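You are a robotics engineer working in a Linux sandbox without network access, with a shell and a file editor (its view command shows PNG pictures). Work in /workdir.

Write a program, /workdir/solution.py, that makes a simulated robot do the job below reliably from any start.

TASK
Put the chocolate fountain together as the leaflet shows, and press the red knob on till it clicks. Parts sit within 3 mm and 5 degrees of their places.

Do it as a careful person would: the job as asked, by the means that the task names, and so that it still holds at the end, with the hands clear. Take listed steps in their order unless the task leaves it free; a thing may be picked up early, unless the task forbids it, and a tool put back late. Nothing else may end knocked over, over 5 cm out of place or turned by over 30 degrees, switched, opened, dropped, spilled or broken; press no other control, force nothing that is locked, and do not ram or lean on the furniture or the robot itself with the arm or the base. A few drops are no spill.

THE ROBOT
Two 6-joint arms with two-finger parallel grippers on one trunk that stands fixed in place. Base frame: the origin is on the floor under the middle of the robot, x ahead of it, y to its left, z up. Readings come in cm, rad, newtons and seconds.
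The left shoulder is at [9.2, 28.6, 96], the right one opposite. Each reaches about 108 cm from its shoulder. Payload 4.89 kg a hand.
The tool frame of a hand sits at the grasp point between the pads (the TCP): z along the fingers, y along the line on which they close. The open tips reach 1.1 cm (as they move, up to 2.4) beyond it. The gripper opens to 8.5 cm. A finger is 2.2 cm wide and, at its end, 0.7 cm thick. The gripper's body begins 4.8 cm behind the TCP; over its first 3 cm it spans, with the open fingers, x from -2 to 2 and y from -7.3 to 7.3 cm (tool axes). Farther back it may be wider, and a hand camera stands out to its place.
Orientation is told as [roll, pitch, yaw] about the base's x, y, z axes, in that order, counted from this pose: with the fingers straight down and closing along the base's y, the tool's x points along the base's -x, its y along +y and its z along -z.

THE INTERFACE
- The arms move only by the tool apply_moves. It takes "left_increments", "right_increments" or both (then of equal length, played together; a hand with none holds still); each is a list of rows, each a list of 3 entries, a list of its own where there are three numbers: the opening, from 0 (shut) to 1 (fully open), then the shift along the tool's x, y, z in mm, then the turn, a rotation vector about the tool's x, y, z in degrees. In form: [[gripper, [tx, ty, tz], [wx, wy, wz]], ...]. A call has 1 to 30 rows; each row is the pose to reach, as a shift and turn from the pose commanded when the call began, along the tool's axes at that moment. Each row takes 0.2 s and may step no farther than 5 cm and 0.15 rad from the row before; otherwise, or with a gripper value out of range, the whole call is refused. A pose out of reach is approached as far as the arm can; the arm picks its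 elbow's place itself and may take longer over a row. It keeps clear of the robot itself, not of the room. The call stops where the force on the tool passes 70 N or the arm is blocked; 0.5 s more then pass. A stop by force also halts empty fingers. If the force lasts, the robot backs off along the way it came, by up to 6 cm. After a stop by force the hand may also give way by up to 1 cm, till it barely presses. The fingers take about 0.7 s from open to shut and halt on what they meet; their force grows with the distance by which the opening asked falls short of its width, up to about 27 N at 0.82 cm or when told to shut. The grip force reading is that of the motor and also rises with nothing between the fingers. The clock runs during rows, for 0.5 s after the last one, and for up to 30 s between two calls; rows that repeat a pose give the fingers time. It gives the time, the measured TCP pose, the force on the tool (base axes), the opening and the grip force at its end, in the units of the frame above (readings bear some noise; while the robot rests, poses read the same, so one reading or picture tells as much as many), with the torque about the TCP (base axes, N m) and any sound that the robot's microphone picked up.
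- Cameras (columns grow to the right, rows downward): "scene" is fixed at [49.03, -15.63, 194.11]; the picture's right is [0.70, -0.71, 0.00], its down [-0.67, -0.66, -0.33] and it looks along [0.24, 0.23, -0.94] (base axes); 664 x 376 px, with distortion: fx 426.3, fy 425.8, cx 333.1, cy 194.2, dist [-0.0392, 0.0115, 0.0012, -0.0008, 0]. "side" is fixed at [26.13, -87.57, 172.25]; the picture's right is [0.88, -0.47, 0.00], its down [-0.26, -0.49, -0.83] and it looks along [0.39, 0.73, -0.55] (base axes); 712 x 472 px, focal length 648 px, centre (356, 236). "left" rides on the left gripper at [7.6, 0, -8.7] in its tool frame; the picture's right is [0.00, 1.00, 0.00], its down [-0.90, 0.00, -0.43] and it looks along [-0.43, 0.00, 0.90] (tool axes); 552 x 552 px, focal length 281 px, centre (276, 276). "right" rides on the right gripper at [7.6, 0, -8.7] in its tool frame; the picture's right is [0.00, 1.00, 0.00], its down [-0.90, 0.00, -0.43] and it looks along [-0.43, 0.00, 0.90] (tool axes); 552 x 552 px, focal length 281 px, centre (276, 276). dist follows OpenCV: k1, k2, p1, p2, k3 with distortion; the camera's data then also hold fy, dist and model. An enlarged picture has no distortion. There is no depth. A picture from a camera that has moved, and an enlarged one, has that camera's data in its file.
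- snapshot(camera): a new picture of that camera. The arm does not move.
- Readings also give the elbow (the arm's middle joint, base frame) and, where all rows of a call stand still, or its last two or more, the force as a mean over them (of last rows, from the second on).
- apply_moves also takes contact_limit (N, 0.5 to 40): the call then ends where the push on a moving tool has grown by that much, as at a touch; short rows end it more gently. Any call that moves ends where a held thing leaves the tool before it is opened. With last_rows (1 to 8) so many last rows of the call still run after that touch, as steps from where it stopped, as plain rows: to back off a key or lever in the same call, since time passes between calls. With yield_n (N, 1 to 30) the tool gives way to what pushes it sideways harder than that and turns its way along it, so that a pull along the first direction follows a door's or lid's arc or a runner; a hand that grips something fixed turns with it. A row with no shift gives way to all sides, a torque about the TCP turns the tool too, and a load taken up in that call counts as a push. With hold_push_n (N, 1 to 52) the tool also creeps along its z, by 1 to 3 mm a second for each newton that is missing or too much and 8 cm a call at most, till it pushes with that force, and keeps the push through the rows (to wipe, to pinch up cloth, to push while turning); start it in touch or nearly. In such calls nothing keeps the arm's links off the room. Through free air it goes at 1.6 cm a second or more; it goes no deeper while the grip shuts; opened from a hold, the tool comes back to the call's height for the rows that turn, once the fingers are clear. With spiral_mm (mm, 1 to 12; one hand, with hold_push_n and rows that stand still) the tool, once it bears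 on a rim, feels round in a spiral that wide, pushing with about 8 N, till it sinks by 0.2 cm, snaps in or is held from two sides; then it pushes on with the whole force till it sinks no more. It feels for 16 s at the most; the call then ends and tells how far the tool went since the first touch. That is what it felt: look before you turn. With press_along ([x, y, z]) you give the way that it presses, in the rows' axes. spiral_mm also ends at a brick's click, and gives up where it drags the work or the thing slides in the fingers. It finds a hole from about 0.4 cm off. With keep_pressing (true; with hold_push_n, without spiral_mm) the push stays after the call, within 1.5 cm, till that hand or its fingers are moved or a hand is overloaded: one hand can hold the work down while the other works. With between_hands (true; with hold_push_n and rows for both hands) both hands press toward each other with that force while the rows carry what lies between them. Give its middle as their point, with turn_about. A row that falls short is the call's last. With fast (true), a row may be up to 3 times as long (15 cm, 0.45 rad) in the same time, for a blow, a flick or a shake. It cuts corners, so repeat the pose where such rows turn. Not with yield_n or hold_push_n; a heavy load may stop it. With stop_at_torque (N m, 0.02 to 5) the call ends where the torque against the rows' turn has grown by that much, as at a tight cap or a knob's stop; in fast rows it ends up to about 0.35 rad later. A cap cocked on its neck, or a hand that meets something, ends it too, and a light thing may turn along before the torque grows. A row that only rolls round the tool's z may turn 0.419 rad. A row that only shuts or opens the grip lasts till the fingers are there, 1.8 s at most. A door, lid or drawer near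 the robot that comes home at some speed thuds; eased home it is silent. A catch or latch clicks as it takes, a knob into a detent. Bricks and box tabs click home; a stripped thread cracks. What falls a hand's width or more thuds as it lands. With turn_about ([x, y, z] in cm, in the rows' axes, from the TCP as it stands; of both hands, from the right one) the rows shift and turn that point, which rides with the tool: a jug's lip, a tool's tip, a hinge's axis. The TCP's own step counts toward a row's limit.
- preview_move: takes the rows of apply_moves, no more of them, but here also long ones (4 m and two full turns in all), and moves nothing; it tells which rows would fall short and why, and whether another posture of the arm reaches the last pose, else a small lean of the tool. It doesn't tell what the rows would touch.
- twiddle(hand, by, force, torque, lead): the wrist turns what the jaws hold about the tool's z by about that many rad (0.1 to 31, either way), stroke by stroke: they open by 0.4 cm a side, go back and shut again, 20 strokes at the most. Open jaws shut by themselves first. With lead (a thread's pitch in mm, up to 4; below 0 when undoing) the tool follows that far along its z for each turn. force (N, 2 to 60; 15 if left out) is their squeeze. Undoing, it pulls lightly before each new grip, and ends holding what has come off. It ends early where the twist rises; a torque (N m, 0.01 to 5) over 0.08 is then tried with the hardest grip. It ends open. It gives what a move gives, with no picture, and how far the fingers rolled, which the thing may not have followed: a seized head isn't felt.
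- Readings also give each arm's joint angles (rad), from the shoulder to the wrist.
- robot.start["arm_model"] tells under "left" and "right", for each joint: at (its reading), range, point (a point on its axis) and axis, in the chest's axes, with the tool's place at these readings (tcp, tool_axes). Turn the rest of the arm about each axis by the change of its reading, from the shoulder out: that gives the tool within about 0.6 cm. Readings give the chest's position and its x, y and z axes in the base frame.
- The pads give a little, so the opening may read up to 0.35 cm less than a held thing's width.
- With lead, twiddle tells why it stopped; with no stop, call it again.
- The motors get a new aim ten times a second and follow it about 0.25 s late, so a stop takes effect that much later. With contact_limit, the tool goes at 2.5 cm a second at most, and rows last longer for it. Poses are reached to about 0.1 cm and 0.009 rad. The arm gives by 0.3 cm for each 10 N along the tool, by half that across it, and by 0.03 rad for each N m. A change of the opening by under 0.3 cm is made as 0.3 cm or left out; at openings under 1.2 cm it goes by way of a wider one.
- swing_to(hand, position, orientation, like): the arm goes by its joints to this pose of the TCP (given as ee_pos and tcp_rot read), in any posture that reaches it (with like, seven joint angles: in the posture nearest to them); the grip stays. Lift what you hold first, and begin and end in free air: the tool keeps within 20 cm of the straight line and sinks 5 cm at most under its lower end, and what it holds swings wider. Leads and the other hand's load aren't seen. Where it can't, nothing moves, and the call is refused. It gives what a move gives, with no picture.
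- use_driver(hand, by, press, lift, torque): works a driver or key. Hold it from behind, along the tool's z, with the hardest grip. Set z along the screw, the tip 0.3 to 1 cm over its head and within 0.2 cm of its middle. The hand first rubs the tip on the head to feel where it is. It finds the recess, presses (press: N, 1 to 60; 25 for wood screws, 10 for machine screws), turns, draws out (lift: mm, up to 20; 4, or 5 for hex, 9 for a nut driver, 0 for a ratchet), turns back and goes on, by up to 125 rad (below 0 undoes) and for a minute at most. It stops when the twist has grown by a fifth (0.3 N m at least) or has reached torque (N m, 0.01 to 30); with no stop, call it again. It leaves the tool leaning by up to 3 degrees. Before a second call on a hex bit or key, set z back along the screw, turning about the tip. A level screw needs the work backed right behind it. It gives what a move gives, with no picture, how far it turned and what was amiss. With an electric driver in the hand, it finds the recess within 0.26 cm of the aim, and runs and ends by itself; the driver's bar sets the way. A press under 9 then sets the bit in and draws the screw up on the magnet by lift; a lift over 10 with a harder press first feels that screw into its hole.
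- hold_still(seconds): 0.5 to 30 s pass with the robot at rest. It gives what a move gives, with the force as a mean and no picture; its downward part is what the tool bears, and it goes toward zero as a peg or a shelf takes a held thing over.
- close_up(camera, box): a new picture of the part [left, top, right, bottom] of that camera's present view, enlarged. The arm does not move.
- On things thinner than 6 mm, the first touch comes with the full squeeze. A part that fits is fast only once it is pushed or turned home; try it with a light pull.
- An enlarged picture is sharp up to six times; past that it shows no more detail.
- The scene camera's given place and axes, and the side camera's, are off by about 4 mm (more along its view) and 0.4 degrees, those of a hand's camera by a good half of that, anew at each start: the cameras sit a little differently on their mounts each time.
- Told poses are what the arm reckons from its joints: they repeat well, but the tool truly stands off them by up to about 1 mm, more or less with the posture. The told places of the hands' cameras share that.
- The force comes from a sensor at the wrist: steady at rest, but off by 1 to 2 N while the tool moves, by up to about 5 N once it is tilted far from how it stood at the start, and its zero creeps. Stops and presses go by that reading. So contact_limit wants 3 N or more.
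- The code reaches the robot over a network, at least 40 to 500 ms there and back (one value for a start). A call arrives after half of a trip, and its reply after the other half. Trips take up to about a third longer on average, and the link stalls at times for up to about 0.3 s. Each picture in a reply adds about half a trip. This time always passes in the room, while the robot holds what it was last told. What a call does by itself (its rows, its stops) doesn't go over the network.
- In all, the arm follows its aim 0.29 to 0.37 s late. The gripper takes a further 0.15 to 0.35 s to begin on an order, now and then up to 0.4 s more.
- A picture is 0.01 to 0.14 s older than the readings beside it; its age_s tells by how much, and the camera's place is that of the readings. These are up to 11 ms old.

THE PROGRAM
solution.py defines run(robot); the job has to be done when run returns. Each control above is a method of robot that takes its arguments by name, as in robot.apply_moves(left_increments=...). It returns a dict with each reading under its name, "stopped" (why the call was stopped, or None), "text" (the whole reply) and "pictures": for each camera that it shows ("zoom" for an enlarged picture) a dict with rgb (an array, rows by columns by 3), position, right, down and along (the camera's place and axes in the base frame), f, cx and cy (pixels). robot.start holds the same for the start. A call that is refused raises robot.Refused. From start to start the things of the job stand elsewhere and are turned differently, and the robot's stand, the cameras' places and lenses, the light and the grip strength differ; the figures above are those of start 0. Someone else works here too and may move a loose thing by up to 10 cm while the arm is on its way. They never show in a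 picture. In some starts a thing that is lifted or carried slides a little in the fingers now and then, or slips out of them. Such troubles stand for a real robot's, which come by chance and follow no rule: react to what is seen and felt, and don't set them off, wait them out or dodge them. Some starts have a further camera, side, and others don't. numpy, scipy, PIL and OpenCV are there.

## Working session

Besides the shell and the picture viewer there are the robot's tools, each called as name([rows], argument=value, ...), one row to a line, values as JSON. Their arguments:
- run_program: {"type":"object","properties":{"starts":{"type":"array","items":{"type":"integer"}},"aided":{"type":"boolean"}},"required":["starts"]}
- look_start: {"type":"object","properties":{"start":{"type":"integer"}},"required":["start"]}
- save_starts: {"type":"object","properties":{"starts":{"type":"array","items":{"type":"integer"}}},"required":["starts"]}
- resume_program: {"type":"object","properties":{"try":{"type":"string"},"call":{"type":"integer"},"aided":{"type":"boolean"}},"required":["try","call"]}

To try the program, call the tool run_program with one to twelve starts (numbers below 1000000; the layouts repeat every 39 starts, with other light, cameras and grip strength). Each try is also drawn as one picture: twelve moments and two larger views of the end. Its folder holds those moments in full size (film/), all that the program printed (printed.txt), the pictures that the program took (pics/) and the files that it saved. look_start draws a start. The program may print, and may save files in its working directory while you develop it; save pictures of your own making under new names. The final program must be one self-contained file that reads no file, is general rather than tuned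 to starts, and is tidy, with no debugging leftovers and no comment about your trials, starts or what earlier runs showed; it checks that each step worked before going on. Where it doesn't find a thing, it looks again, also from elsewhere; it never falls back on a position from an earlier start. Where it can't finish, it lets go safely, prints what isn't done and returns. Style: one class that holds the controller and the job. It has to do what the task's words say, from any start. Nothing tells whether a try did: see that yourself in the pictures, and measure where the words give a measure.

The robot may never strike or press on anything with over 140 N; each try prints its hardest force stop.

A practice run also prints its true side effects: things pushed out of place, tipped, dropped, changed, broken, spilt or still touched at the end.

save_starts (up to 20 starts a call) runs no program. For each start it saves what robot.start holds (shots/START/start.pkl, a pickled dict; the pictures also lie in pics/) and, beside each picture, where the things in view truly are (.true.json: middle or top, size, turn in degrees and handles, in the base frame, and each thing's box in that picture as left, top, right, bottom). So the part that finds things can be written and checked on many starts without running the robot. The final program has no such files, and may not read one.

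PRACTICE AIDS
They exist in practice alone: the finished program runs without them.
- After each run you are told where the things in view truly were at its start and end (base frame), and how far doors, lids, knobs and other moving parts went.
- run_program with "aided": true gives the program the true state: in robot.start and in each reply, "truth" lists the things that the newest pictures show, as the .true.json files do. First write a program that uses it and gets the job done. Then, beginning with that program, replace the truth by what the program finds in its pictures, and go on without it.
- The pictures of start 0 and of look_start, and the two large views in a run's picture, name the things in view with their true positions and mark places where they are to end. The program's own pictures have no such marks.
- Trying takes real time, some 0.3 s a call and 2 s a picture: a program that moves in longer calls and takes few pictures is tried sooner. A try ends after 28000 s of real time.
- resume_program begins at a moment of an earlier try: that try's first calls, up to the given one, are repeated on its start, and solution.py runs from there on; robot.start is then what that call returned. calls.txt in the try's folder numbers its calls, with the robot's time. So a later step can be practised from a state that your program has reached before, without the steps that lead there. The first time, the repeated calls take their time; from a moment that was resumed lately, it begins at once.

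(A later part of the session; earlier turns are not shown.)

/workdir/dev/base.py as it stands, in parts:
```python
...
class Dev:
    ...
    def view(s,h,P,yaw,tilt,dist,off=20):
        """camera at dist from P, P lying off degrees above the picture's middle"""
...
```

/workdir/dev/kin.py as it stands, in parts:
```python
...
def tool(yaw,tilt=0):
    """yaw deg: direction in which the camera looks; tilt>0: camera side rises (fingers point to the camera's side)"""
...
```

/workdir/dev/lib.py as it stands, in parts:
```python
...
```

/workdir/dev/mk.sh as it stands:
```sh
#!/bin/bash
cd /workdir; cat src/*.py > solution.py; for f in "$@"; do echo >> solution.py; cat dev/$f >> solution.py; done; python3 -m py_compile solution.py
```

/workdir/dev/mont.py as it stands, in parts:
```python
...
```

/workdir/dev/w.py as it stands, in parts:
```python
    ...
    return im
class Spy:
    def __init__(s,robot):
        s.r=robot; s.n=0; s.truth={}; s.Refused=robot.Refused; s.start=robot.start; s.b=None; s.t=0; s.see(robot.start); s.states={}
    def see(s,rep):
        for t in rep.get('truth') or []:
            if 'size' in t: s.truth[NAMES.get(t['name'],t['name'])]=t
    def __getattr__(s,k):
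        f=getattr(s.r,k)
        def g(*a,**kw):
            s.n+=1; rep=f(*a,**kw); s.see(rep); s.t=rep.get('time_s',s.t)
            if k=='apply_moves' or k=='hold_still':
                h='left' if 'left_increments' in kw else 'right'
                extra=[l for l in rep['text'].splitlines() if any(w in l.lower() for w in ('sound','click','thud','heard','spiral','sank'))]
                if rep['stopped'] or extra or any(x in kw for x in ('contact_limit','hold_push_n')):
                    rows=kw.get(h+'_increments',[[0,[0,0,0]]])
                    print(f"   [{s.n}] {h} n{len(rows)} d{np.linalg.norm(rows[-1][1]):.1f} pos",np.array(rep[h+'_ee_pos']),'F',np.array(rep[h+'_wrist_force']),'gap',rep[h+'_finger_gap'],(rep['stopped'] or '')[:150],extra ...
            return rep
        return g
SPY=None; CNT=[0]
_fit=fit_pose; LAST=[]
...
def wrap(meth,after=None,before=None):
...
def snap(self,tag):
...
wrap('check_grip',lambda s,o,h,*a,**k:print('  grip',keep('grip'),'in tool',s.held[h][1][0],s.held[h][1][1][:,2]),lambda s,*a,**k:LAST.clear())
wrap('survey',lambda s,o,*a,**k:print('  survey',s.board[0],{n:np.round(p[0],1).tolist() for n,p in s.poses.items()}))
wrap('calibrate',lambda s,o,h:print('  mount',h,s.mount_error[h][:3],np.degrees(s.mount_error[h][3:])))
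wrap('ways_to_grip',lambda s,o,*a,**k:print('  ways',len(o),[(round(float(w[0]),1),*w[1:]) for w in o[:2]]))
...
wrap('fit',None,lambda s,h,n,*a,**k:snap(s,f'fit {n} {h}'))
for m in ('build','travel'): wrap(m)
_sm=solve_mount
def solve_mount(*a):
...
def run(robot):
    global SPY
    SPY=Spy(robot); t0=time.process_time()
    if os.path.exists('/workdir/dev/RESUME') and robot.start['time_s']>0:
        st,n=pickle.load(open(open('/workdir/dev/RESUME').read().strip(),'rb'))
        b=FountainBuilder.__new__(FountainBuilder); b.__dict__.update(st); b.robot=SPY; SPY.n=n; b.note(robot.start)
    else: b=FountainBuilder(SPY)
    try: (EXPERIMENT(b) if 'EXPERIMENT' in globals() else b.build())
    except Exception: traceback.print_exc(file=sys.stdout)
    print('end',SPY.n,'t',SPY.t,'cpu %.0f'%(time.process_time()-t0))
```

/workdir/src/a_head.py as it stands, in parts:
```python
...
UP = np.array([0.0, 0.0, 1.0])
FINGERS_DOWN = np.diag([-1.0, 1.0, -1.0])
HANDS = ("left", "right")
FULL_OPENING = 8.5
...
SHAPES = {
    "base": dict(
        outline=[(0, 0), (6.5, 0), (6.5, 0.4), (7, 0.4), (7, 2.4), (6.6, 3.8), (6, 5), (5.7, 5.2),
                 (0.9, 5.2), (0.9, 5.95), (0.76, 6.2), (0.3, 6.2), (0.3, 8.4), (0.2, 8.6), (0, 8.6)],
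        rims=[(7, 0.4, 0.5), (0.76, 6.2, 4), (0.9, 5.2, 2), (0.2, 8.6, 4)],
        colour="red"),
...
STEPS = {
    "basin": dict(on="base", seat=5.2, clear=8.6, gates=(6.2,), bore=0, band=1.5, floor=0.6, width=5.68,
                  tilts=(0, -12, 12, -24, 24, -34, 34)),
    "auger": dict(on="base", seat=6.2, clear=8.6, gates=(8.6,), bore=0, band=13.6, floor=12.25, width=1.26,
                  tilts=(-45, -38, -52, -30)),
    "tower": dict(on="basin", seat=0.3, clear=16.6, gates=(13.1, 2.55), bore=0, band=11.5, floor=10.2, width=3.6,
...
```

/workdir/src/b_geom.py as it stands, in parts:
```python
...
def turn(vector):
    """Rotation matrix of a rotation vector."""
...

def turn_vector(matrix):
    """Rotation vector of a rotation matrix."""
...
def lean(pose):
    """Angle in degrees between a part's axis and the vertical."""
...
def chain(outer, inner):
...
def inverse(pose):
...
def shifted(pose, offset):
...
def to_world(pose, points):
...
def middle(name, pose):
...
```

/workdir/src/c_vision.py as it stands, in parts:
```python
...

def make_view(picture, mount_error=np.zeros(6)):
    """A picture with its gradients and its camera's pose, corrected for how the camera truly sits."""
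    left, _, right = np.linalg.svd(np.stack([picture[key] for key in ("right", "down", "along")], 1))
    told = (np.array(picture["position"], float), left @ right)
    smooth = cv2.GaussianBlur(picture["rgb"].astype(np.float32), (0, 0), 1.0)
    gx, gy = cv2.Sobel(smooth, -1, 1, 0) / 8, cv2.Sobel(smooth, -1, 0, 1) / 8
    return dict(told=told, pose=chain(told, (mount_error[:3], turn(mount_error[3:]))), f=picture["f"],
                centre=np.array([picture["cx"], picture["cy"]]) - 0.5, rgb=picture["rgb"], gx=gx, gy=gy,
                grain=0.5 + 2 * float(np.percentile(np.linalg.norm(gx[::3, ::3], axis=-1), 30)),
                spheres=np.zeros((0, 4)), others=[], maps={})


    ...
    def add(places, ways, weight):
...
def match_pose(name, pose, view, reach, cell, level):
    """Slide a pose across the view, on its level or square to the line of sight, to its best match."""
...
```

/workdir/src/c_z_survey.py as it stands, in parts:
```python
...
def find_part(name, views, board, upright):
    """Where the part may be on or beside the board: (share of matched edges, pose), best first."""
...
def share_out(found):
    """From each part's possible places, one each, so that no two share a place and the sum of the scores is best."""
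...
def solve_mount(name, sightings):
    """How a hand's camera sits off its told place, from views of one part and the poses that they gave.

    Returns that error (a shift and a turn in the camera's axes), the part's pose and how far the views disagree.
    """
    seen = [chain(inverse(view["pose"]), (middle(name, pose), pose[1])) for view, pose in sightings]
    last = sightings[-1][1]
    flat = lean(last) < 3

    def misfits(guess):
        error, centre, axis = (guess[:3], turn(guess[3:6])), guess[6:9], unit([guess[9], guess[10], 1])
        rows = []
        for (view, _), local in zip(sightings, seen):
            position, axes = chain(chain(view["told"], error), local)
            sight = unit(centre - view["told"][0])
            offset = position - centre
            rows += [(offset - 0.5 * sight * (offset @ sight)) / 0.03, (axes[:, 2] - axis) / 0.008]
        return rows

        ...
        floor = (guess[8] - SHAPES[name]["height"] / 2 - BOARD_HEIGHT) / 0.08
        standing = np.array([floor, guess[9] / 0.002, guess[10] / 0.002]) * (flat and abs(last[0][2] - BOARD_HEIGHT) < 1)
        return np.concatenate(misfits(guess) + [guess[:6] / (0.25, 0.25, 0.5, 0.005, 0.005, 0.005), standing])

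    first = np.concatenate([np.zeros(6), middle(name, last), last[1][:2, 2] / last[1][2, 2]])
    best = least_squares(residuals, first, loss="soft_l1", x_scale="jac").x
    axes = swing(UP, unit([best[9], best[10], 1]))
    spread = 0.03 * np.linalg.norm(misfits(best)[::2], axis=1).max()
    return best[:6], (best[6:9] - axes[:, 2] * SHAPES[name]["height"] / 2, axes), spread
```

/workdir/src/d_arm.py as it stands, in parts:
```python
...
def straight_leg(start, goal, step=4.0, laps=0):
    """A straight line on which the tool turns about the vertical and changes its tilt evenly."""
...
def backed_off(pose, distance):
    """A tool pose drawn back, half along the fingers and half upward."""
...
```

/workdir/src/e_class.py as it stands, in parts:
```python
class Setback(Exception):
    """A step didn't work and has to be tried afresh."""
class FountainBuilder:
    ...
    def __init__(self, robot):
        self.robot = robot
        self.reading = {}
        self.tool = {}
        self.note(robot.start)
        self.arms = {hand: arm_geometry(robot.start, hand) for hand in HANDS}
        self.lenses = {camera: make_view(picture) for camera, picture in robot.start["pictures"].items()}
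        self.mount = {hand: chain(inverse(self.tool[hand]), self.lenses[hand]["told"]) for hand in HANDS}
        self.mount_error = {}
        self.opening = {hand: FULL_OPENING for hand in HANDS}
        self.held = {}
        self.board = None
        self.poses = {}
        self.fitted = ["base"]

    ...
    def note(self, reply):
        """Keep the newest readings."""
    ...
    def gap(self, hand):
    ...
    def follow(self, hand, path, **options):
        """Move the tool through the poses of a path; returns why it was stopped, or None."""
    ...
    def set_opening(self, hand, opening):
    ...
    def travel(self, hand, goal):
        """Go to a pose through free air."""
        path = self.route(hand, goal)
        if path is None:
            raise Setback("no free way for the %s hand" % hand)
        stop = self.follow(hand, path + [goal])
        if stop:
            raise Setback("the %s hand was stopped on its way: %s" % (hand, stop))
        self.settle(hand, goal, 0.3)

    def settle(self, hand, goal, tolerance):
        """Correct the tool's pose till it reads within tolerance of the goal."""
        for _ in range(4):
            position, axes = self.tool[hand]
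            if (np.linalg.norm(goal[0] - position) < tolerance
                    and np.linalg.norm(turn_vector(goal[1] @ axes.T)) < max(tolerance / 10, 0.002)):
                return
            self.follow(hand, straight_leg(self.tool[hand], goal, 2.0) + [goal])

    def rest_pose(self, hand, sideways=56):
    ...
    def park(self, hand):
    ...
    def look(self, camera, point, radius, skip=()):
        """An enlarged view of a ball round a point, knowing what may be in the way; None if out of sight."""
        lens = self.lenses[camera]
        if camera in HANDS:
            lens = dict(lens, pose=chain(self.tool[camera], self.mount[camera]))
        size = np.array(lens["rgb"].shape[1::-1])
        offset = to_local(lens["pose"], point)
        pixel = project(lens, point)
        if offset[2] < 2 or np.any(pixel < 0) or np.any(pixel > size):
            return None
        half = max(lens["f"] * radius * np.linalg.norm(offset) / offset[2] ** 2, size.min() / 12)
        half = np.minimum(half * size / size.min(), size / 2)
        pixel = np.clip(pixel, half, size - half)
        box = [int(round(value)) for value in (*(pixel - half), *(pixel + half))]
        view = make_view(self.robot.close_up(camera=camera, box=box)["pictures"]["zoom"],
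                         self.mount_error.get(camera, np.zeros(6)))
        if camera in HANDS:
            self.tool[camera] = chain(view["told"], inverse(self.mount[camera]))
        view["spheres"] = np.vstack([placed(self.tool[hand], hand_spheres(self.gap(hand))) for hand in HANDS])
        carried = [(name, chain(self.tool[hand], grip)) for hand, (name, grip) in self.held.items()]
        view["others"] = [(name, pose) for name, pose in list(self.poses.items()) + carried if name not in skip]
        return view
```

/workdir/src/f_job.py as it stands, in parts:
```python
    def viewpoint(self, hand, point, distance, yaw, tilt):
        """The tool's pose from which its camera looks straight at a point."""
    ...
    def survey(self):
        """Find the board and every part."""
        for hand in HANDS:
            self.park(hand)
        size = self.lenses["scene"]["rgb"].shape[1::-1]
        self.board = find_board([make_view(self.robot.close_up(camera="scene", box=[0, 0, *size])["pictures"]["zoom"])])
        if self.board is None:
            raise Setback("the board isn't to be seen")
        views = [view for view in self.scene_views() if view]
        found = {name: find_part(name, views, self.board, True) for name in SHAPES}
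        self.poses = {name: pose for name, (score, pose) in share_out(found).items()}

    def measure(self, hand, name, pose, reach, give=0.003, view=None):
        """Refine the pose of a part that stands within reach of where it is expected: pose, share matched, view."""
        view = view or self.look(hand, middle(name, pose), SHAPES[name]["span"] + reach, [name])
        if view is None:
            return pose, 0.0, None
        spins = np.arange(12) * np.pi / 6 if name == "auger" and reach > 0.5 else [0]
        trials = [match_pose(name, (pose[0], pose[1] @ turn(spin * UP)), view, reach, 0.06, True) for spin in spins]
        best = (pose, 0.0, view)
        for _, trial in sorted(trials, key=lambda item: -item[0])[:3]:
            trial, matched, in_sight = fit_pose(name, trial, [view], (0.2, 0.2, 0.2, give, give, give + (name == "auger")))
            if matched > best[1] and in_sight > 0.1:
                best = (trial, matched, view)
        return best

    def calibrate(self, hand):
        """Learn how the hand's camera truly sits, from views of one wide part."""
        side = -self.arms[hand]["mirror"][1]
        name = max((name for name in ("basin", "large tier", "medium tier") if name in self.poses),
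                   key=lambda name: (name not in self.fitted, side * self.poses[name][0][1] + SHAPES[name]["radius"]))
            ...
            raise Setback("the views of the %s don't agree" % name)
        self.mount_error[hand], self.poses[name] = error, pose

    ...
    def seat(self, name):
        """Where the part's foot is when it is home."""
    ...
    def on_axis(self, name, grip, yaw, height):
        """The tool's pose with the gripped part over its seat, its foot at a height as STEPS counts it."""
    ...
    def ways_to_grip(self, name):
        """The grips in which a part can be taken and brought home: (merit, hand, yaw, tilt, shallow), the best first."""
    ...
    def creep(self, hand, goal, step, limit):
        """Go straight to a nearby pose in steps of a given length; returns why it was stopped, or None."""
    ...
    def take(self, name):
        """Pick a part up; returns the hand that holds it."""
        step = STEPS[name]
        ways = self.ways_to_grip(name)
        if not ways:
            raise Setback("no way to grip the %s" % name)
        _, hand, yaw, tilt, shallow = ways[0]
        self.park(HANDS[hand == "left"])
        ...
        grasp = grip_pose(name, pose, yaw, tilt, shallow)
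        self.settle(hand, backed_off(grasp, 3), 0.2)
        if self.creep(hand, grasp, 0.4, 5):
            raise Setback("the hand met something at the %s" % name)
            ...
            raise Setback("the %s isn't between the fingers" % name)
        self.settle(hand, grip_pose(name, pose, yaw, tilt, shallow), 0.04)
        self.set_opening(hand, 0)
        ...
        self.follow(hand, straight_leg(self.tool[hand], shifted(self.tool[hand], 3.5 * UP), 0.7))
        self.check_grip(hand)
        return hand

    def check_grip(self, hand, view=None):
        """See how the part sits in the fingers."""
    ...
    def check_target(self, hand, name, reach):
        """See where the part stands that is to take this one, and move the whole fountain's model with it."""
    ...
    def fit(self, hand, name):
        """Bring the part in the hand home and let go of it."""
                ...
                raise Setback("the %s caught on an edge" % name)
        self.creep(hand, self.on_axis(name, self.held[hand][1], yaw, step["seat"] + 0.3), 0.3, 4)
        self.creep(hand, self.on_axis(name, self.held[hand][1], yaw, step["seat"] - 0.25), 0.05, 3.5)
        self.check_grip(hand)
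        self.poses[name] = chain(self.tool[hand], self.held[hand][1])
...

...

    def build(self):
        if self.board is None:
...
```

```bash
cd /workdir && grep 'err mm' runs/010_start0/printed.txt | cut -c1-150
```

```text
(0, 0, 0) cmd [0. 0. 0.] err mm [0. 0. 0.] rot mrad [0. 0. 0.]
(0, 0, 0) cmd [0. 0. 0.] err mm [0. 0. 0.] rot mrad [0. 0. 0.]
(0.3, 0, 0) cmd [0.3 0.  0. ] err mm [-0.3  0.   0. ] rot mrad [0. 0. 0.]
(0.3, 0, 0) cmd [0.6 0.  0. ] err mm [-0.6  0.   0. ] rot mrad [0. 0. 0.]
(0.3, 0, 0) cmd [0.9 0.  0. ] err mm [ 0.172  0.734 -0.609] rot mrad [-1.  0. -0.]
(0.3, 0, 0) cmd [1.2 0.  0. ] err mm [-0.125  0.734 -0.309] rot mrad [0. 0. 0.]
(0.3, 0, 0) cmd [1.5 0.  0. ] err mm [-0.423  0.733 -0.109] rot mrad [0. 0. 0.]
(-0.3, 0, 0) cmd [1.2 0.  0. ] err mm [-0.123  0.733 -0.109] rot mrad [0. 0. 0.]
(-0.3, 0, 0) cmd [0.9 0.  0. ] err mm [ 0.177  0.733 -0.109] rot mrad [-1.  0. -0.]
(-0.3, 0, 0) cmd [0.6 0.  0. ] err mm [ 0.477  0.733 -0.109] rot mrad [0. 0. 0.]
(-0.3, 0, 0) cmd [0.3 0.  0. ] err mm [-0.215  0.856 -0.099] rot mrad [0. 0. 0.]
(-0.3, 0, 0) cmd [-0.  0.  0.] err mm [ 0.085  0.856 -0.099] rot mrad [0. 0. 0.]
(0, 0.3, 0) cmd [-0.   0.3  0. ] err mm [ 0.085  0.556 -0.099] rot mrad [-1.  0. -0.]
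(0, 0.3, 0) cmd [-0.   0.6  0. ] err mm [ 0.085  0.256 -0.099] rot mrad [0. 0. 0.]
(0, 0.3, 0) cmd [-0.   0.9  0. ] err mm [ 0.085 -0.044 -0.099] rot mrad [-1.  0. -0.]
(0, 0.3, 0) cmd [-0.   1.2  0. ] err mm [ 0.085 -0.344 -0.099] rot mrad [0. 0. 0.]
(0, 0.3, 0) cmd [-0.   1.5  0. ] err mm [-0.473  0.534  0.009] rot mrad [0. 0. 0.]
(0, -0.3, 0) cmd [-0.   1.2  0. ] err mm [-0.473  0.834  0.009] rot mrad [0. 0. 0.]
(0, -0.3, 0) cmd [-0.   0.9  0. ] err mm [-0.473  1.134  0.009] rot mrad [0. 0. 0.]
(0, -0.3, 0) cmd [-0.   0.6  0. ] err mm [-0.077  0.74  -0.097] rot mrad [0. 0. 0.]
(0, -0.3, 0) cmd [-0.   0.3  0. ] err mm [-0.077  1.04  -0.097] rot mrad [0. 0. 0.]
(0, -0.3, 0) cmd [-0. -0.  0.] err mm [-0.204  0.348 -0.497] rot mrad [-1.  0. -0.]
(0, 0, -5) cmd [-0. -0. -5.] err mm [-0.2    0.271 -0.098] rot mrad [0. 0. 0.]
(0, 0, 5) cmd [-0. -0.  0.] err mm [-0.186  0.124  0.002] rot mrad [0. 0. 0.]
(0, 0, -5) cmd [-0. -0. -5.] err mm [-0.262  0.581 -0.096] rot mrad [0. 0. 0.]
(0, 0, 2) cmd [-0. -0. -3.] err mm [-0.18   0.267 -0.098] rot mrad [-1.  0. -0.]
(0, 0, 1) cmd [-0. -0. -2.] err mm [-0.272  0.438 -0.297] rot mrad [-1.  0. -0.]
(0, 0, 1) cmd [-0. -0. -1.] err mm [-0.025  0.226 -0.199] rot mrad [0. 0. 0.]
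(0, 0, 1) cmd [-0. -0.  0.] err mm [ 0.084  0.05  -0.301] rot mrad [0. 0. 0.]
(5, 0, 0) cmd [ 5. -0.  0.] err mm [-0.076  0.055 -0.049] rot mrad [-1.  0. -0.]
(-5, 0, 0) cmd [ 0. -0.  0.] err mm [-0.203  0.348 -0.397] rot mrad [0. 0. 0.]
(0, 5, 0) cmd [0. 5. 0.] err mm [ 0.105  0.247 -0.091] rot mrad [0. 0. 0.]
(0, -5, 0) cmd [0. 0. 0.] err mm [ 0.148  0.546 -0.   ] rot mrad [0. 0. 0.]
(0, 0, 0) cmd [0. 0. 0.] err mm [ 0.148  0.546 -0.   ] rot mrad [0. 0. 0.]
still cmd [0. 0. 0.] err mm [ 0.148  0.546 -0.   ] rot mrad [0. 0. 0.]
after cmd [0. 0. 0.] err mm [ 0.564  0.808 11.797] rot mrad [0. 0. 0.]
```

```bash
cd /workdir && cat > dev/x1.py <<'EOF'
def EXPERIMENT(b):
    np.set_printoptions(precision=2)
    h='right'; r=b.robot; n='large tier'
    b.travel(h,b.viewpoint(h,middle(n,b.poses[n]),17,-100,55))
    pose=b.measure(h,n,b.poses[n],2,0.05)[0]; pose=b.measure(h,n,pose,.5,0.05)[0]
    p0=b.tool[h]; cmd=np.zeros(3); first=None
    for d in [(0,0,0)]+[(0.3,0,0)]*4+[(0,0.3,0)]*4+[(0,0,-5),(0,0,5),(0,0,-5),(0,0,2),(0,0,1),(0,0,1),(0,0,1),(5,0,0),(-5,0,0),(0,5,0),(0,-5,0),(0,0,0)]:
        rep=b.note(r.apply_moves(right_increments=[[1,list(p0[1].T@d),[0,0,0]]]*3)); cmd=cmd+d; told=b.tool[h]
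        v=b.look(h,middle(n,pose),7,[n]); q=_fit(n,pose,[v],(.2,.2,.2,.002,.002,.002))[0]
        first=first or q
        print(d,'told err',10*(told[0]-p0[0])-cmd,'cam err',10*(b.tool[h][0]-p0[0])-cmd,'true err',10*(b.tool[h][0]-p0[0]-(q[0]-first[0]))-cmd)
EOF
dev/mk.sh w.py x1.py
```

```text
(no output)
```

resume_program(try="009_start0", call=27, aided=true)

```text
start 0: the program ran to its end; ended at 105 s after 45 calls; force stops 0; side effects: fountain basin is still touched; picture: runs/011_start0/film.png
truly, at the start (base frame, cm): fountain base middle [68.4, 14.1, 95.7], turned 80.0 degrees; chocolate basin middle [75.2, 43.8, 92.8], turned -2.0 degrees; white auger middle [82.0, 26.5, 99.2], turned -90.0 degrees; fountain tower middle [73.0, 27.7, 97.9], turned -140.0 degrees; large tier middle [74.7, -15.4, 92.9], turned 93.0 degrees; medium tier middle [60.0, -3.5, 92.9], turned 24.0 degrees; small tier middle [77.7, -1.5, 92.9], turned -14.0 degrees; crown cup middle [59.1, -20.4, 92.6], turned -13.0 degrees; red auger knob middle [63.4, 48.6, 92.4], turned -30.0 degrees
truly, at the end (base frame, cm): fountain base middle [68.4, 14.1, 95.7], turned 80.0 degrees; chocolate basin middle [75.1, 43.8, 96.4], turned -2.0 degrees; white auger middle [82.0, 26.5, 99.2], turned -90.0 degrees; fountain tower middle [73.0, 27.7, 97.9], turned -141.0 degrees; large tier middle [74.7, -15.4, 92.9], turned 93.0 degrees; medium tier middle [60.0, -3.5, 92.9], turned 24.0 degrees; small tier middle [77.7, -1.5, 92.9], turned -14.0 degrees; crown cup middle [59.1, -20.4, 92.6], turned -13.0 degrees; red auger knob middle [63.4, 48.6, 92.4], turned -30.0 degrees; measuring cup middle [95.4, 50.3, 92.8], turned -125.0 degrees; side plate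 middle [96.0, -36.0, 91.0], turned -90.0 degrees; top baking drawer middle [74.5, 61.5, 75.6], slid to 0.0 (shut 0.0, open 38.0); kitchen scale tare button middle [91.4, 21.5, 91.9], slid to -0.0 (shut 0.0, open 0.2); leaflet middle [99.5, -3.5, 103.3], turned -90.0 degrees; kitchen scale middle [100.0, 27.0, 90.9], turned -90.0 degrees; pastry board middle [72.5, 13.0, 91.7], turned -90.0 degrees
truly, parts that move: kitchen scale tare button slides from 0 (shut) to 2 (open) mm: -0 at the start, -0 to -0 on the way, -0 at the end; top baking drawer slides from 0 (shut) to 380 (open) mm: 0 at the start, 0 to 0 on the way, 0 at the end; hob minus key slides from 0 (shut) to 2 (open) mm: -0 at the start, -0 to -0 on the way, -0 at the end; second baking drawer slides from 0 (shut) to 380 (open) mm: 0 at the start, 0 to 0 on the way, 0 at the end; back right ring key slides from 0 (shut) to 2 (open) mm: -0 at the start, -0 to -0 on the way, -0 at the end
  see #1 large tier m0.97 s0.99 foot [ 74.63 -15.23  91.13] lean 0.3 err [-0.06  0.18 -0.27] ttilt 0
  see #2 large tier m0.96 s0.98 foot [ 74.63 -15.23  91.13] lean 0.3 err [-0.06  0.18 -0.27] ttilt 0
(0, 0, 0) told err [-0.4  -0.21 -0.63] cam err [-0.   -0.01 -0.  ] true err [-0.   -0.01 -0.  ]
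(0.3, 0, 0) told err [ 0.3  -0.31 -0.83] cam err [ 0.81  0.09 -0.  ] true err [ 0.71 -0.08  0.05]
(0.3, 0, 0) told err [ 0.1  -0.31 -0.83] cam err [ 0.5   0.19 -0.  ] true err [ 0.41 -0.07  0.05]
(0.3, 0, 0) told err [-0.3  -0.31 -0.83] cam err [ 0.2   0.19 -0.  ] true err [ 0.11 -0.06  0.04]
(0.3, 0, 0) told err [ 0.1  -1.01 -0.93] cam err [ 0.32 -0.82 -0.2 ] true err [ 0.55 -0.76  0.01]
(0, 0.3, 0) told err [ 0.1  -1.31 -0.83] cam err [ 0.32 -1.12 -0.2 ] true err [ 0.56 -1.04  0.02]
(0, 0.3, 0) told err [ 0.1  -0.81 -0.83] cam err [ 0.61 -0.28  0.  ] true err [ 0.62 -0.41  0.02]
(0, 0.3, 0) told err [ 0.1  -1.11 -0.83] cam err [ 0.63 -0.59  0.  ] true err [ 0.62 -0.69  0.02]
(0, 0.3, 0) told err [ 0.1  -1.41 -0.83] cam err [ 0.62 -0.89  0.  ] true err [ 0.62 -0.98  0.02]
(0, 0, -5) told err [-0.2  -0.81 -1.03] cam err [ 0.13 -0.69 -0.3 ] true err [ 0.22 -0.6  -0.14]
(0, 0, 5) told err [-0.3  -0.61 -0.93] cam err [ 0.26 -0.45  0.09] true err [ 0.24 -0.49  0.04]
(0, 0, -5) told err [-0.1  -0.71 -0.93] cam err [ 0.21 -0.47 -0.29] true err [ 0.26 -0.54 -0.15]
(0, 0, 2) told err [-0.1  -0.71 -1.03] cam err [ 0.32 -0.42 -0.2 ] true err [ 0.32 -0.49 -0.06]
(0, 0, 1) told err [-0.1  -0.61 -1.13] cam err [ 0.24 -0.39  0.  ] true err [ 0.35 -0.47 -0.1 ]
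(0, 0, 1) told err [-0.   -0.41 -1.03] cam err [ 0.2  -0.44 -0.11] true err [ 0.41 -0.43 -0.12]
(0, 0, 1) told err [-0.   -0.51 -0.93] cam err [ 0.22 -0.32 -0.1 ] true err [ 0.44 -0.38 -0.17]
(5, 0, 0) told err [-0.7  -0.51 -1.03] cam err [-0.36 -0.54 -0.31] true err [-0.15 -0.41 -0.17]
(-5, 0, 0) told err [ 0.1  -0.51 -1.03] cam err [ 0.52 -0.51 -0.2 ] true err [ 0.67 -0.38 -0.16]
(0, 5, 0) told err [ 0.3  -1.11 -1.13] cam err [ 0.76 -0.99 -0.29] true err [ 0.72 -1.01 -0.26]
(0, -5, 0) told err [ 0.2  -0.51 -1.13] cam err [ 0.82 -0.43 -0.11] true err [ 0.75 -0.26 -0.21]
(0, 0, 0) told err [ 0.2  -0.41 -1.13] cam err [ 0.83 -0.33 -0.11] true err [ 0.74 -0.23 -0.22]
end 72 t 105.0 cpu 4
```

```bash
cd /workdir && cat > /tmp/a.py <<'EOF'
exec(open('/workdir/dev/lib.py').read())
np.set_printoptions(precision=5)
for i in range(6):
    s=pickle.load(open(f'shots/{i}/start.pkl','rb'))
    for h in HANDS:
        tool=(np.array(s[h+'_ee_pos']),Rotation.from_euler('xyz',s[h+'_tcp_rot']).as_matrix()@FINGERS_DOWN)
        p=s['pictures'][h]; v=make_view(p); m=chain(inverse(tool),v['told'])
        print(i,h,m[0],m[1][:,2],m[1][:,0],p['position'],p['along'],p['f'])
for f in sorted(_g.glob('runs/009_start0/ov/*.pkl'))[:3]:
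    n,pose,v=pickle.load(open(f,'rb')); print(v['told'])
EOF
python3 /tmp/a.py; ls runs/009_start0/pics | head; cat runs/009_start0/pics/*.json | head -c 1500
```

```text
0 left [ 7.64  0.06 -8.67] [-0.42989 -0.00034  0.90288] [-0.00132  1.      -0.00025] [ 39.95  38.24 133.4 ] [ 0.4299 -0.0004 -0.9029] 280.7
0 right [ 7.52  0.   -8.7 ] [-0.43017 -0.00045  0.90275] [-0.00054  1.       0.00024] [ 29.99  -9.86 134.57] [ 0.4302 -0.0005 -0.9028] 280.7
1 left [ 7.65  0.07 -8.67] [-0.42957  0.00068  0.90303] [ 0.00049  1.      -0.00052] [ 41.31  35.91 128.58] [ 0.4296  0.0007 -0.9031] 280.7
1 right [ 7.54129 -0.04256 -8.71765] [-0.4306  -0.00057  0.90254] [-0.00001  1.       0.00063] [ 30.    -9.83 133.14] [ 0.4315  0.0012 -0.9021] 280.7
2 left [ 7.49 -0.01 -8.66] [-0.42912 -0.0004   0.90325] [-0.00241  1.      -0.00071] [ 44.64  20.64 126.54] [ 0.4291 -0.0004 -0.9032] 280.7
2 right [ 7.59746 -0.03    -8.72482] [-0.43012  0.00006  0.90277] [-0.00097  1.      -0.00053] [ 43.44 -23.11 126.02] [ 0.4283  0.0001 -0.9036] 280.7
3 left [ 7.46  0.08 -8.67] [-0.43179  0.00036  0.90197] [-0.00031  1.      -0.00054] [ 29.58  11.68 134.13] [ 0.4318  0.0003 -0.902 ] 280.7
3 right [ 7.59124 -0.03    -8.7676 ] [-0.43012  0.00041  0.90277] [-0.00067  1.      -0.00077] [ 42.76 -24.67 130.27] [ 0.431   0.0004 -0.9023] 280.7
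4 left [ 7.52736 -0.04    -8.67496] [-0.42992  0.00032  0.90287] [0.00102 1.      0.00013] [ 38.12  12.8  127.87] [ 0.4281  0.0003 -0.9037] 280.7
4 right [ 7.59  0.01 -8.72] [-0.43078  0.00021  0.90246] [ 0.00047  1.      -0.     ] [ 39.86 -29.83 130.3 ] [ 0.4308  0.0002 -0.9025] 280.7
5 left [ 7.52 -0.13 -8.64] [-0.4307  -0.0017   0.90249] [-0.00124  1.       0.00129] [ 41.94  26.22 129.92] [ 0.4307 -0.0017 -0.9025] 280.7
5 right [ 7.58  0.04 -8.77] [-0.43058 -0.00093  0.90255] [-0.00154  1.       0.0003 ] [ 28.84 -13.34 136.28] [ 0.4306 -0.0009 -0.9026] 280.7
(array([ 61.12,  42.48, 109.04]), array([[ 0.25862,  0.7343 ,  0.62763],
       [ 0.96598, -0.1957 , -0.16907],
       [-0.00132,  0.65   , -0.75993]]))
(array([ 76.54,  57.37, 110.25]), array([[ 0.94075,  0.27616,  0.19681],
       [ 0.33911, -0.76571, -0.54652],
       [-0.00023,  0.58088, -0.81399]]))
(array([ 55.14,  48.54, 101.55]), array([[ 0.00238,  0.417  ,  0.9089 ],
       [ 1.     , -0.00129, -0.00203],
       [ 0.00032,  0.90891, -0.417  ]]))
000_left.json
000_left.png
000_right.json
000_right.png
000_scene.json
000_scene.png
000_side.json
000_side.png
004_zoom.json
004_zoom.png
{"position": [39.95, 38.24, 133.4], "right": [0.0013, 1.0, 0.0003], "down": [0.9029, -0.0013, 0.4299], "along": [0.4299, -0.0004, -0.9029], "f": 280.7, "cx": 276.0, "cy": 276.0, "age_s": 0.027}{"position": [29.99, -9.86, 134.57], "right": [0.0005, 1.0, -0.0002], "down": [0.9028, -0.0004, 0.4302], "along": [0.4302, -0.0005, -0.9028], "f": 280.7, "cx": 276.0, "cy": 276.0, "age_s": 0.034}{"position": [49.03, -15.63, 194.11], "right": [0.7044, -0.7098, 0.0], "down": [-0.6697, -0.6646, -0.3313], "along": [0.2352, 0.2334, -0.9435], "f": 426.3, "cx": 333.1, "cy": 194.2, "fy": 425.8, "dist": [-0.0392, 0.0115, 0.0012, -0.0008, 0], "model":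 "radial", "age_s": 0.041}{"position": [26.13, -87.57, 172.25], "right": [0.8823, -0.4707, 0.0], "down": [-0.2605, -0.4884, -0.8328], "along": [0.392, 0.7348, -0.5535], "f": 648.4, "cx": 356.0, "cy": 236.0, "age_s": 0.041}{"position": [49.03, -15.63, 194.11], "right": [0.7044, -0.7098, 0.0], "down": [-0.6697, -0.6646, -0.3313], "along": [0.2352, 0.2334, -0.9435], "f": 415.1, "cx": 332.3, "cy": 194.9, "age_s": 0.034}{"position": [49.03, -15.63, 194.11], "right": [0.7044, -0.7098, 0.0], "down": [-0.6697, -0.6646, -0.3313], "along": [0.2352, 0.2334, -0.9435], "f": 799.6, "cx": 207.7, "cy": 37.0, "age_s": 0.047}{"position": [49.03, -15.63, 194.11], "right": [0.7044, -0.7098, 0.0], "down": [-0.6697, -0.6646, -0.3313], "along": [0.2352, 0.2334, -0.9435], "f": 879.8, "cx": 368.5, "cy": 185.9, "age_s": 0.046}{"position": [49.03, -15.63, 194.11], "right": [0.
```

```bash
cd /workdir && python3 - <<'EOF'
import re
s=open('src/e_class.py').read()
s=s.replace('''        view = make_view(self.robot.close_up(camera=camera, box=box)["pictures"]["zoom"],
                         self.mount_error.get(camera, np.zeros(6)))
        if camera in HANDS:
            self.tool[camera] = chain(view["told"], inverse(self.mount[camera]))
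''','''        view = make_view(self.robot.close_up(camera=camera, box=box)["pictures"]["zoom"])
        view["pose"] = lens["pose"]
''')
s=s.replace('''chain(inverse(self.tool[hand]), self.lenses[hand]["told"])''','''chain(inverse(self.tool[hand]), self.lenses[hand]["pose"])''')
s=s.replace('''        self.mount_error = {}
''','''        self.calibrated = set()
''')
s=s.replace('''        self.settle(hand, goal, 0.3)

    def settle(self, hand, goal, tolerance):
        """Correct the tool's pose till it reads within tolerance of the goal."""
        for _ in range(4):
            position, axes = self.tool[hand]
            if (np.linalg.norm(goal[0] - position) < tolerance
                    and np.linalg.norm(turn_vector(goal[1] @ axes.T)) < max(tolerance / 10, 0.002)):
                return
            self.follow(hand, straight_leg(self.tool[hand], goal, 2.0) + [goal])
''','''        if np.linalg.norm(goal[0] - self.tool[hand][0]) > 0.4:
            self.follow(hand, straight_leg(self.tool[hand], goal, 2.0) + [goal])

    def settle(self, hand, goal, tolerance, point=np.zeros(3)):
        """Correct the tool's pose till a point that rides with it is within tolerance of its goal.

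        The arm ignores very small moves, so each correction is made as a short hop.
        """
        for _ in range(5):
            error = to_world(goal, point) - to_world(self.tool[hand], point)
            if (np.linalg.norm(error * (1, 1, 0.4)) < tolerance
                    and np.linalg.norm(turn_vector(goal[1] @ self.tool[hand][1].T)) < 0.008):
                return
            self.follow(hand, [shifted(goal, rise * UP) for rise in (0.5, 0.6, 0.4, 0.2, 0, 0)])
''')
open('src/e_class.py','w').write(s)
s=open('src/c_vision.py').read()
s=s.replace('''def make_view(picture, mount_error=np.zeros(6)):
    """A picture with its gradients and its camera's pose, corrected for how the camera truly sits."""''','''def make_view(picture):
    """A picture with its gradients and its camera's pose."""''')
s=s.replace('''    told = (np.array(picture["position"], float), left @ right)
''','')
s=s.replace('''dict(told=told, pose=chain(told, (mount_error[:3], turn(mount_error[3:]))), f=''','''dict(pose=(np.array(picture["position"], float), left @ right), f=''')
open('src/c_vision.py','w').write(s)
s=open('src/c_z_survey.py').read()
s=s.replace('view["told"]','view["pose"]').replace("return best[:6], (best","return (best[:3], turn(best[3:6])), (best").replace("Returns that error (a shift and a turn in the camera's axes)","Returns that error (a pose in the camera's axes)")
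open('src/c_z_survey.py','w').write(s)
s=open('src/f_job.py').read()
s=s.replace("self.mount_error[hand], self.poses[name] = error, pose","self.mount[hand], self.poses[name] = chain(self.mount[hand], error), pose\n        self.calibrated.add(hand)").replace("self.mount_error","self.calibrated")
s=s.replace('''        trials = [match_pose(name, (pose[0], pose[1] @ turn(spin * UP)), view, reach, 0.06, True) for spin in spins]
        best = (pose, 0.0, view)
        for _, trial in sorted(trials, key=lambda item: -item[0])[:3]:
''','''        rises = (0,) if hand in self.calibrated else (0, -0.3, 0.3, -0.6, 0.6, -0.9, 0.9)
        trials = [match_pose(name, (pose[0] + rise * UP, pose[1] @ turn(spin * UP)), view, reach, 0.06, True)
                  for spin, rise in itertools.product(spins, rises)]
        best = (pose, 0.0, view)
        for _, trial in sorted(trials, key=lambda item: -item[0])[:3]:
''')
s=s.replace('''        self.settle(hand, backed_off(grasp, 3), 0.2)
''','''        self.follow(hand, straight_leg(self.tool[hand], backed_off(grasp, 3), 2.0))
''').replace("tilt, shallow), 0.04)","tilt, shallow), 0.06)")
a=s.index("            self.check_grip(hand)\n            self.check_target(hand, name, 0.3)"); b=s.index("        self.creep(hand, self.on_axis(name, self.held[hand][1], yaw, step[\"seat\"] + 0.3)")
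s=s[:a]+'''            for attempt in range(4):
                self.check_grip(hand)
                self.check_target(hand, name, 0.3)
                grip = self.held[hand][1]
                self.settle(hand, self.on_axis(name, grip, yaw, gate + 0.35), 0.02, to_world(grip, step["bore"] * UP))
                if not self.creep(hand, shifted(self.tool[hand], -0.9 * UP), 0.1, 5 + attempt):
                    break
                self.follow(hand, straight_leg(self.tool[hand], self.on_axis(name, grip, yaw, gate + 0.4), 0.5))
            else:
                raise Setback("the %s caught on an edge" % name)
'''+s[b:]
s=s.replace('''        self.creep(hand, self.on_axis(name, self.held[hand][1], yaw, step["seat"] + 0.3), 0.3, 4)
        self.creep(hand, self.on_axis(name, self.held[hand][1], yaw, step["seat"] - 0.25), 0.05, 3.5)
''','''        for height, pace in ((0.3, 0.3), (-0.25, 0.08)):
            fall = (chain(self.tool[hand], self.held[hand][1])[0] - self.seat(name))[2] - height
            if fall > 0:
                self.creep(hand, shifted(self.tool[hand], -fall * UP), pace, 4)
''')
open('src/f_job.py','w').write(s)
s=open('dev/w.py').read()
s=s.replace("print('  mount',h,s.mount_error[h][:3],np.degrees(s.mount_error[h][3:]))","print('  mount',h,s.mount[h][0],s.mount[h][1][:,2]*10)")
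s=s.replace("(rep['stopped'] or '')[:150]","(rep['stopped'] or '')[:60]")
s=s.replace("if os.path.exists('/workdir/dev/RESUME') and robot.start['time_s']>0:","if robot.start['time_s']>0:")
open('dev/w.py','w').write(s)
EOF
dev/mk.sh w.py
```

```text
(no output)
```

run_program(starts=[0], aided=true)

```text
start 0: the program ran to its end; ended at 71 s after 25 calls; force stops 0; side effects: none; picture: runs/012_start0/film.png
truly, at the start (base frame, cm): fountain base middle [68.4, 14.1, 95.7], turned 80.0 degrees; chocolate basin middle [75.2, 43.8, 92.8], turned -2.0 degrees; white auger middle [82.0, 26.5, 99.2], turned -90.0 degrees; fountain tower middle [73.0, 27.7, 97.9], turned -140.0 degrees; large tier middle [74.7, -15.4, 92.9], turned 93.0 degrees; medium tier middle [60.0, -3.5, 92.9], turned 24.0 degrees; small tier middle [77.7, -1.5, 92.9], turned -14.0 degrees; crown cup middle [59.1, -20.4, 92.6], turned -13.0 degrees; red auger knob middle [63.4, 48.6, 92.4], turned -30.0 degrees
truly, at the end (base frame, cm): fountain base middle [68.4, 14.1, 95.7], turned 80.0 degrees; chocolate basin middle [74.8, 43.7, 92.8], turned -4.0 degrees; white auger middle [82.0, 26.5, 99.2], turned -90.0 degrees; fountain tower middle [73.0, 27.7, 97.9], turned -141.0 degrees; large tier middle [74.7, -15.4, 92.9], turned 93.0 degrees; medium tier middle [60.0, -3.5, 92.9], turned 24.0 degrees; small tier middle [77.7, -1.5, 92.9], turned -14.0 degrees; crown cup middle [59.1, -20.4, 92.6], turned -13.0 degrees; red auger knob middle [63.4, 48.6, 92.4], turned -30.0 degrees; measuring cup middle [95.4, 50.3, 92.8], turned -125.0 degrees; kitchen scale tare button middle [91.4, 21.5, 91.9], slid to -0.0 (shut 0.0, open 0.2); kitchen scale middle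 [100.0, 27.0, 90.9], turned -90.0 degrees; pastry board middle [72.5, 13.0, 91.7], turned -90.0 degrees; top baking drawer middle [74.5, 61.5, 75.6], slid to 0.0 (shut 0.0, open 38.0); lid middle [118.0, 45.0, 103.1], turned -65.0 degrees
truly, parts that move: kitchen scale tare button slides from 0 (shut) to 2 (open) mm: -0 at the start, -0 to -0 on the way, -0 at the end; top baking drawer slides from 0 (shut) to 380 (open) mm: 0 at the start, 0 to 0 on the way, 0 at the end; hob minus key slides from 0 (shut) to 2 (open) mm: -0 at the start, -0 to -0 on the way, -0 at the end; second baking drawer slides from 0 (shut) to 380 (open) mm: 0 at the start, 0 to 0 on the way, 0 at the end; back right ring key slides from 0 (shut) to 2 (open) mm: -0 at the start, -0 to -0 on the way, -0 at the end
: [59.9, -20.6, 91.3], 'knob': [64.4, 48.1, 91.4]}
== [6] t7 take basin
  ways 152 [(5.4, 'left', 90, 0, 0.0), (5.4, 'left', -90, 0, 0.0)]
  see #1 basin m0.89 s0.96 foot [75.52 43.7  91.06] lean 0.3 err [ 0.32 -0.11 -0.32] ttilt 0
  see #2 basin m0.93 s0.95 foot [75.25 43.56 90.98] lean 0.2 err [ 0.04 -0.24 -0.4 ] ttilt 0
  see #3 basin m0.33 s0.99 foot [74.75 43.8  91.49] lean 0.6 err [-0.44 -0.02  0.11] ttilt 0
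  see #4 basin m0.90 s0.94 foot [75.27 43.9  90.94] lean 0.2 err [ 0.08  0.09 -0.44] ttilt 0
  see #5 basin m0.95 s0.94 foot [75.39 43.56 91.03] lean 0.1 err [ 0.19 -0.24 -0.35] ttilt 0
  solve_mount spread 0.026 [75.22 43.82 91.52] err [0.02 0.02 0.14] ttilt 0
  mount left [ 7.81  0.12 -9.22] [-4.3  -0.01  9.03]
  see #6 basin m0.92 s0.92 foot [75.19 43.81 91.5 ] lean 0.2 err [-0.01  0.    0.12] ttilt 0
   [20] left n8 d30.1 pos [75.21 43.82 94.03] F [-0.3  0.2 -0.3] gap 7.73  
  see #7 basin m0.89 s0.48 foot [75.22 43.8  91.55] lean 0.1 err [ 0.02 -0.    0.17] ttilt 0
  grip #8 basin m0.85 s0.48 foot [75.24 43.77 95.04] lean 0.2 err [ 0.04 -0.03  0.06] ttilt 0 in tool [ 0.03 -0.    2.48] [-0.  0. -1.]
== [24] t67 fit basin left
   [25] left n25 d270.8 pos [ 75.28  43.78 111.26] F [ 0.1  0.2 -0.4] gap 0.0 stopped in row 6 (left hand): the held thing left the tool;  
!! [25] Setback in travel: the left hand was stopped on its way: stopped in row 6 (left hand): the held thing left the tool; the commanded pose is now the measured one 
Traceback (most recent call last):
  File "solution.py", line 1239, in run
    try: (EXPERIMENT(b) if 'EXPERIMENT' in globals() else b.build())
                                                          ~~~~~~~^^
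  File "solution.py", line 1208, in g
    try: out=f(self,*a,**k)
             ~^^^^^^^^^^^^^
  File "solution.py", line 1153, in build
    self.fit(hand, name)
    ~~~~~~~~^^^^^^^^^^^^
  File "solution.py", line 1208, in g
    try: out=f(self,*a,**k)
             ~^^^^^^^^^^^^^
  File "solution.py", line 1101, in fit
    self.travel(hand, self.lookout(hand, name, over))
    ~~~~~~~~~~~^^^^^^^^^^^^^^^^^^^^^^^^^^^^^^^^^^^^^^
  File "solution.py", line 1208, in g
    try: out=f(self,*a,**k)
             ~^^^^^^^^^^^^^
  File "solution.py", line 864, in travel
    raise Setback("the %s hand was stopped on its way: %s" % (hand, stop))
<run_path>.Setback: the left hand was stopped on its way: stopped in row 6 (left hand): the held thing left the tool; the commanded pose is now the measured one
end 25 t 71.3 cpu 31
```

```bash
cd /workdir; cat runs/012_start0/printed.txt | cut -c1-190
```

```text
  survey [73.25 12.5  91.4 ] {'base': [69.0, 13.9, 91.1], 'basin': [76.3, 43.7, 90.9], 'auger': [82.8, 26.1, 91.4], 'tower': [73.8, 27.3, 91.4], 'large tier': [75.5, -15.7, 91.3], 'medium ti
== [6] t7 take basin
  ways 152 [(5.4, 'left', 90, 0, 0.0), (5.4, 'left', -90, 0, 0.0)]
  see #1 basin m0.89 s0.96 foot [75.52 43.7  91.06] lean 0.3 err [ 0.32 -0.11 -0.32] ttilt 0
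  see #2 basin m0.93 s0.95 foot [75.25 43.56 90.98] lean 0.2 err [ 0.04 -0.24 -0.4 ] ttilt 0
  see #3 basin m0.33 s0.99 foot [74.75 43.8  91.49] lean 0.6 err [-0.44 -0.02  0.11] ttilt 0
  see #4 basin m0.90 s0.94 foot [75.27 43.9  90.94] lean 0.2 err [ 0.08  0.09 -0.44] ttilt 0
  see #5 basin m0.95 s0.94 foot [75.39 43.56 91.03] lean 0.1 err [ 0.19 -0.24 -0.35] ttilt 0
  solve_mount spread 0.026 [75.22 43.82 91.52] err [0.02 0.02 0.14] ttilt 0
  mount left [ 7.81  0.12 -9.22] [-4.3  -0.01  9.03]
  see #6 basin m0.92 s0.92 foot [75.19 43.81 91.5 ] lean 0.2 err [-0.01  0.    0.12] ttilt 0
   [20] left n8 d30.1 pos [75.21 43.82 94.03] F [-0.3  0.2 -0.3] gap 7.73  
  see #7 basin m0.89 s0.48 foot [75.22 43.8  91.55] lean 0.1 err [ 0.02 -0.    0.17] ttilt 0
  grip #8 basin m0.85 s0.48 foot [75.24 43.77 95.04] lean 0.2 err [ 0.04 -0.03  0.06] ttilt 0 in tool [ 0.03 -0.    2.48] [-0.  0. -1.]
== [24] t67 fit basin left
   [25] left n25 d270.8 pos [ 75.28  43.78 111.26] F [ 0.1  0.2 -0.4] gap 0.0 stopped in row 6 (left hand): the held thing left the tool;  
!! [25] Setback in travel: the left hand was stopped on its way: stopped in row 6 (left hand): the held thing left the tool; the commanded pose is now the measured one 
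Traceback (most recent call last):
  File "solution.py", line 1239, in run
    try: (EXPERIMENT(b) if 'EXPERIMENT' in globals() else b.build())
                                                          ~~~~~~~^^
  File "solution.py", line 1208, in g
    try: out=f(self,*a,**k)
             ~^^^^^^^^^^^^^
  File "solution.py", line 1153, in build
    self.fit(hand, name)
    ~~~~~~~~^^^^^^^^^^^^
  File "solution.py", line 1208, in g
    try: out=f(self,*a,**k)
             ~^^^^^^^^^^^^^
  File "solution.py", line 1101, in fit
    self.travel(hand, self.lookout(hand, name, over))
    ~~~~~~~~~~~^^^^^^^^^^^^^^^^^^^^^^^^^^^^^^^^^^^^^^
  File "solution.py", line 1208, in g
    try: out=f(self,*a,**k)
             ~^^^^^^^^^^^^^
  File "solution.py", line 864, in travel
    raise Setback("the %s hand was stopped on its way: %s" % (hand, stop))
<run_path>.Setback: the left hand was stopped on its way: stopped in row 6 (left hand): the held thing left the tool; the commanded pose is now the measured one
end 25 t 71.3 cpu 31
```

```bash
cd /workdir && python3 - <<'EOF'
s=open('src/f_job.py').read()
a=s.index("    def build(self):")
s=s[:a]+'''    def recover(self):
        """Get clear after a setback and look at everything afresh."""
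        for hand in HANDS:
            if hand in self.held and self.gap(hand) < 0.3:
                del self.held[hand]
            if hand not in self.held:
                self.set_opening(hand, min(self.gap(hand) + 1.2, FULL_OPENING))
            else:
                name, grip = self.held[hand]
                rise = self.seat(name)[2] - STEPS[name]["seat"] + STEPS[name]["clear"] + 2.5 - chain(self.tool[hand], grip)[0][2]
                if rise > 0 and np.linalg.norm((chain(self.tool[hand], grip)[0] - self.seat(name))[:2]) < 2:
                    self.creep(hand, shifted(self.tool[hand], rise * UP), 0.5, 10)
        self.survey()

    def build(self):
        if self.board is None:
            self.survey()
        for name in STEPS:
            for attempt in range(4):
                if name in self.fitted:
                    break
                try:
                    hand = next((hand for hand, load in self.held.items() if load[0] == name), None) or self.take(name)
                    self.fit(hand, name)
                except Setback:
                    self.recover()
            if name not in self.fitted:
                return
        for hand in HANDS:
            self.park(hand)
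'''
s=s.replace('''        found = {name: find_part(name, views, self.board, True) for name in SHAPES}
        self.poses = {name: pose for name, (score, pose) in share_out(found).items()}
''','''        busy = [name for name, _ in self.held.values()] + (self.fitted if len(self.fitted) > 1 else [])
        found = {name: find_part(name, views, self.board, True) for name in SHAPES if name not in busy}
        self.poses.update({name: pose for name, (score, pose) in share_out(found).items()})
''')
s=s.replace('''        step = STEPS[name]
        ways = self.ways_to_grip(name)
''','''        step = STEPS[name]
        if name not in self.poses:
            raise Setback("the %s isn't to be seen" % name)
        ways = self.ways_to_grip(name)
''')
open('src/f_job.py','w').write(s)
s=open('dev/w.py').read()
s=s.replace("class Spy:","""import builtins
LOG=open('log.txt','w',buffering=1)
def print(*a,**k):
    builtins.print(*a,file=LOG)
class Spy:""")
s=s.replace("traceback.print_exc(file=sys.stdout)","traceback.print_exc(file=LOG); builtins.print('CRASH')")
s=s.replace("for m in ('build','travel'): wrap(m)","for m in ('build','travel'): wrap(m)\nwrap('recover',None,lambda s,*a,**k:snap(s,'recover'))")
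s=s.replace("{n:np.round(p[0],1).tolist() for n,p in s.poses.items()}","' '.join(f\"{n[:3]} {(middle(n,p)-SPY.truth[n]['centre']).round(1) if n in SPY.truth else p[0].round(1)}\"+(f' L{lean(p):.0f}' if lean(p)>3 else '') for n,p in s.poses.items() if n not in s.fitted[1:])")
open('dev/w.py','w').write(s)
EOF
dev/mk.sh w.py
```

```text
(no output)
```

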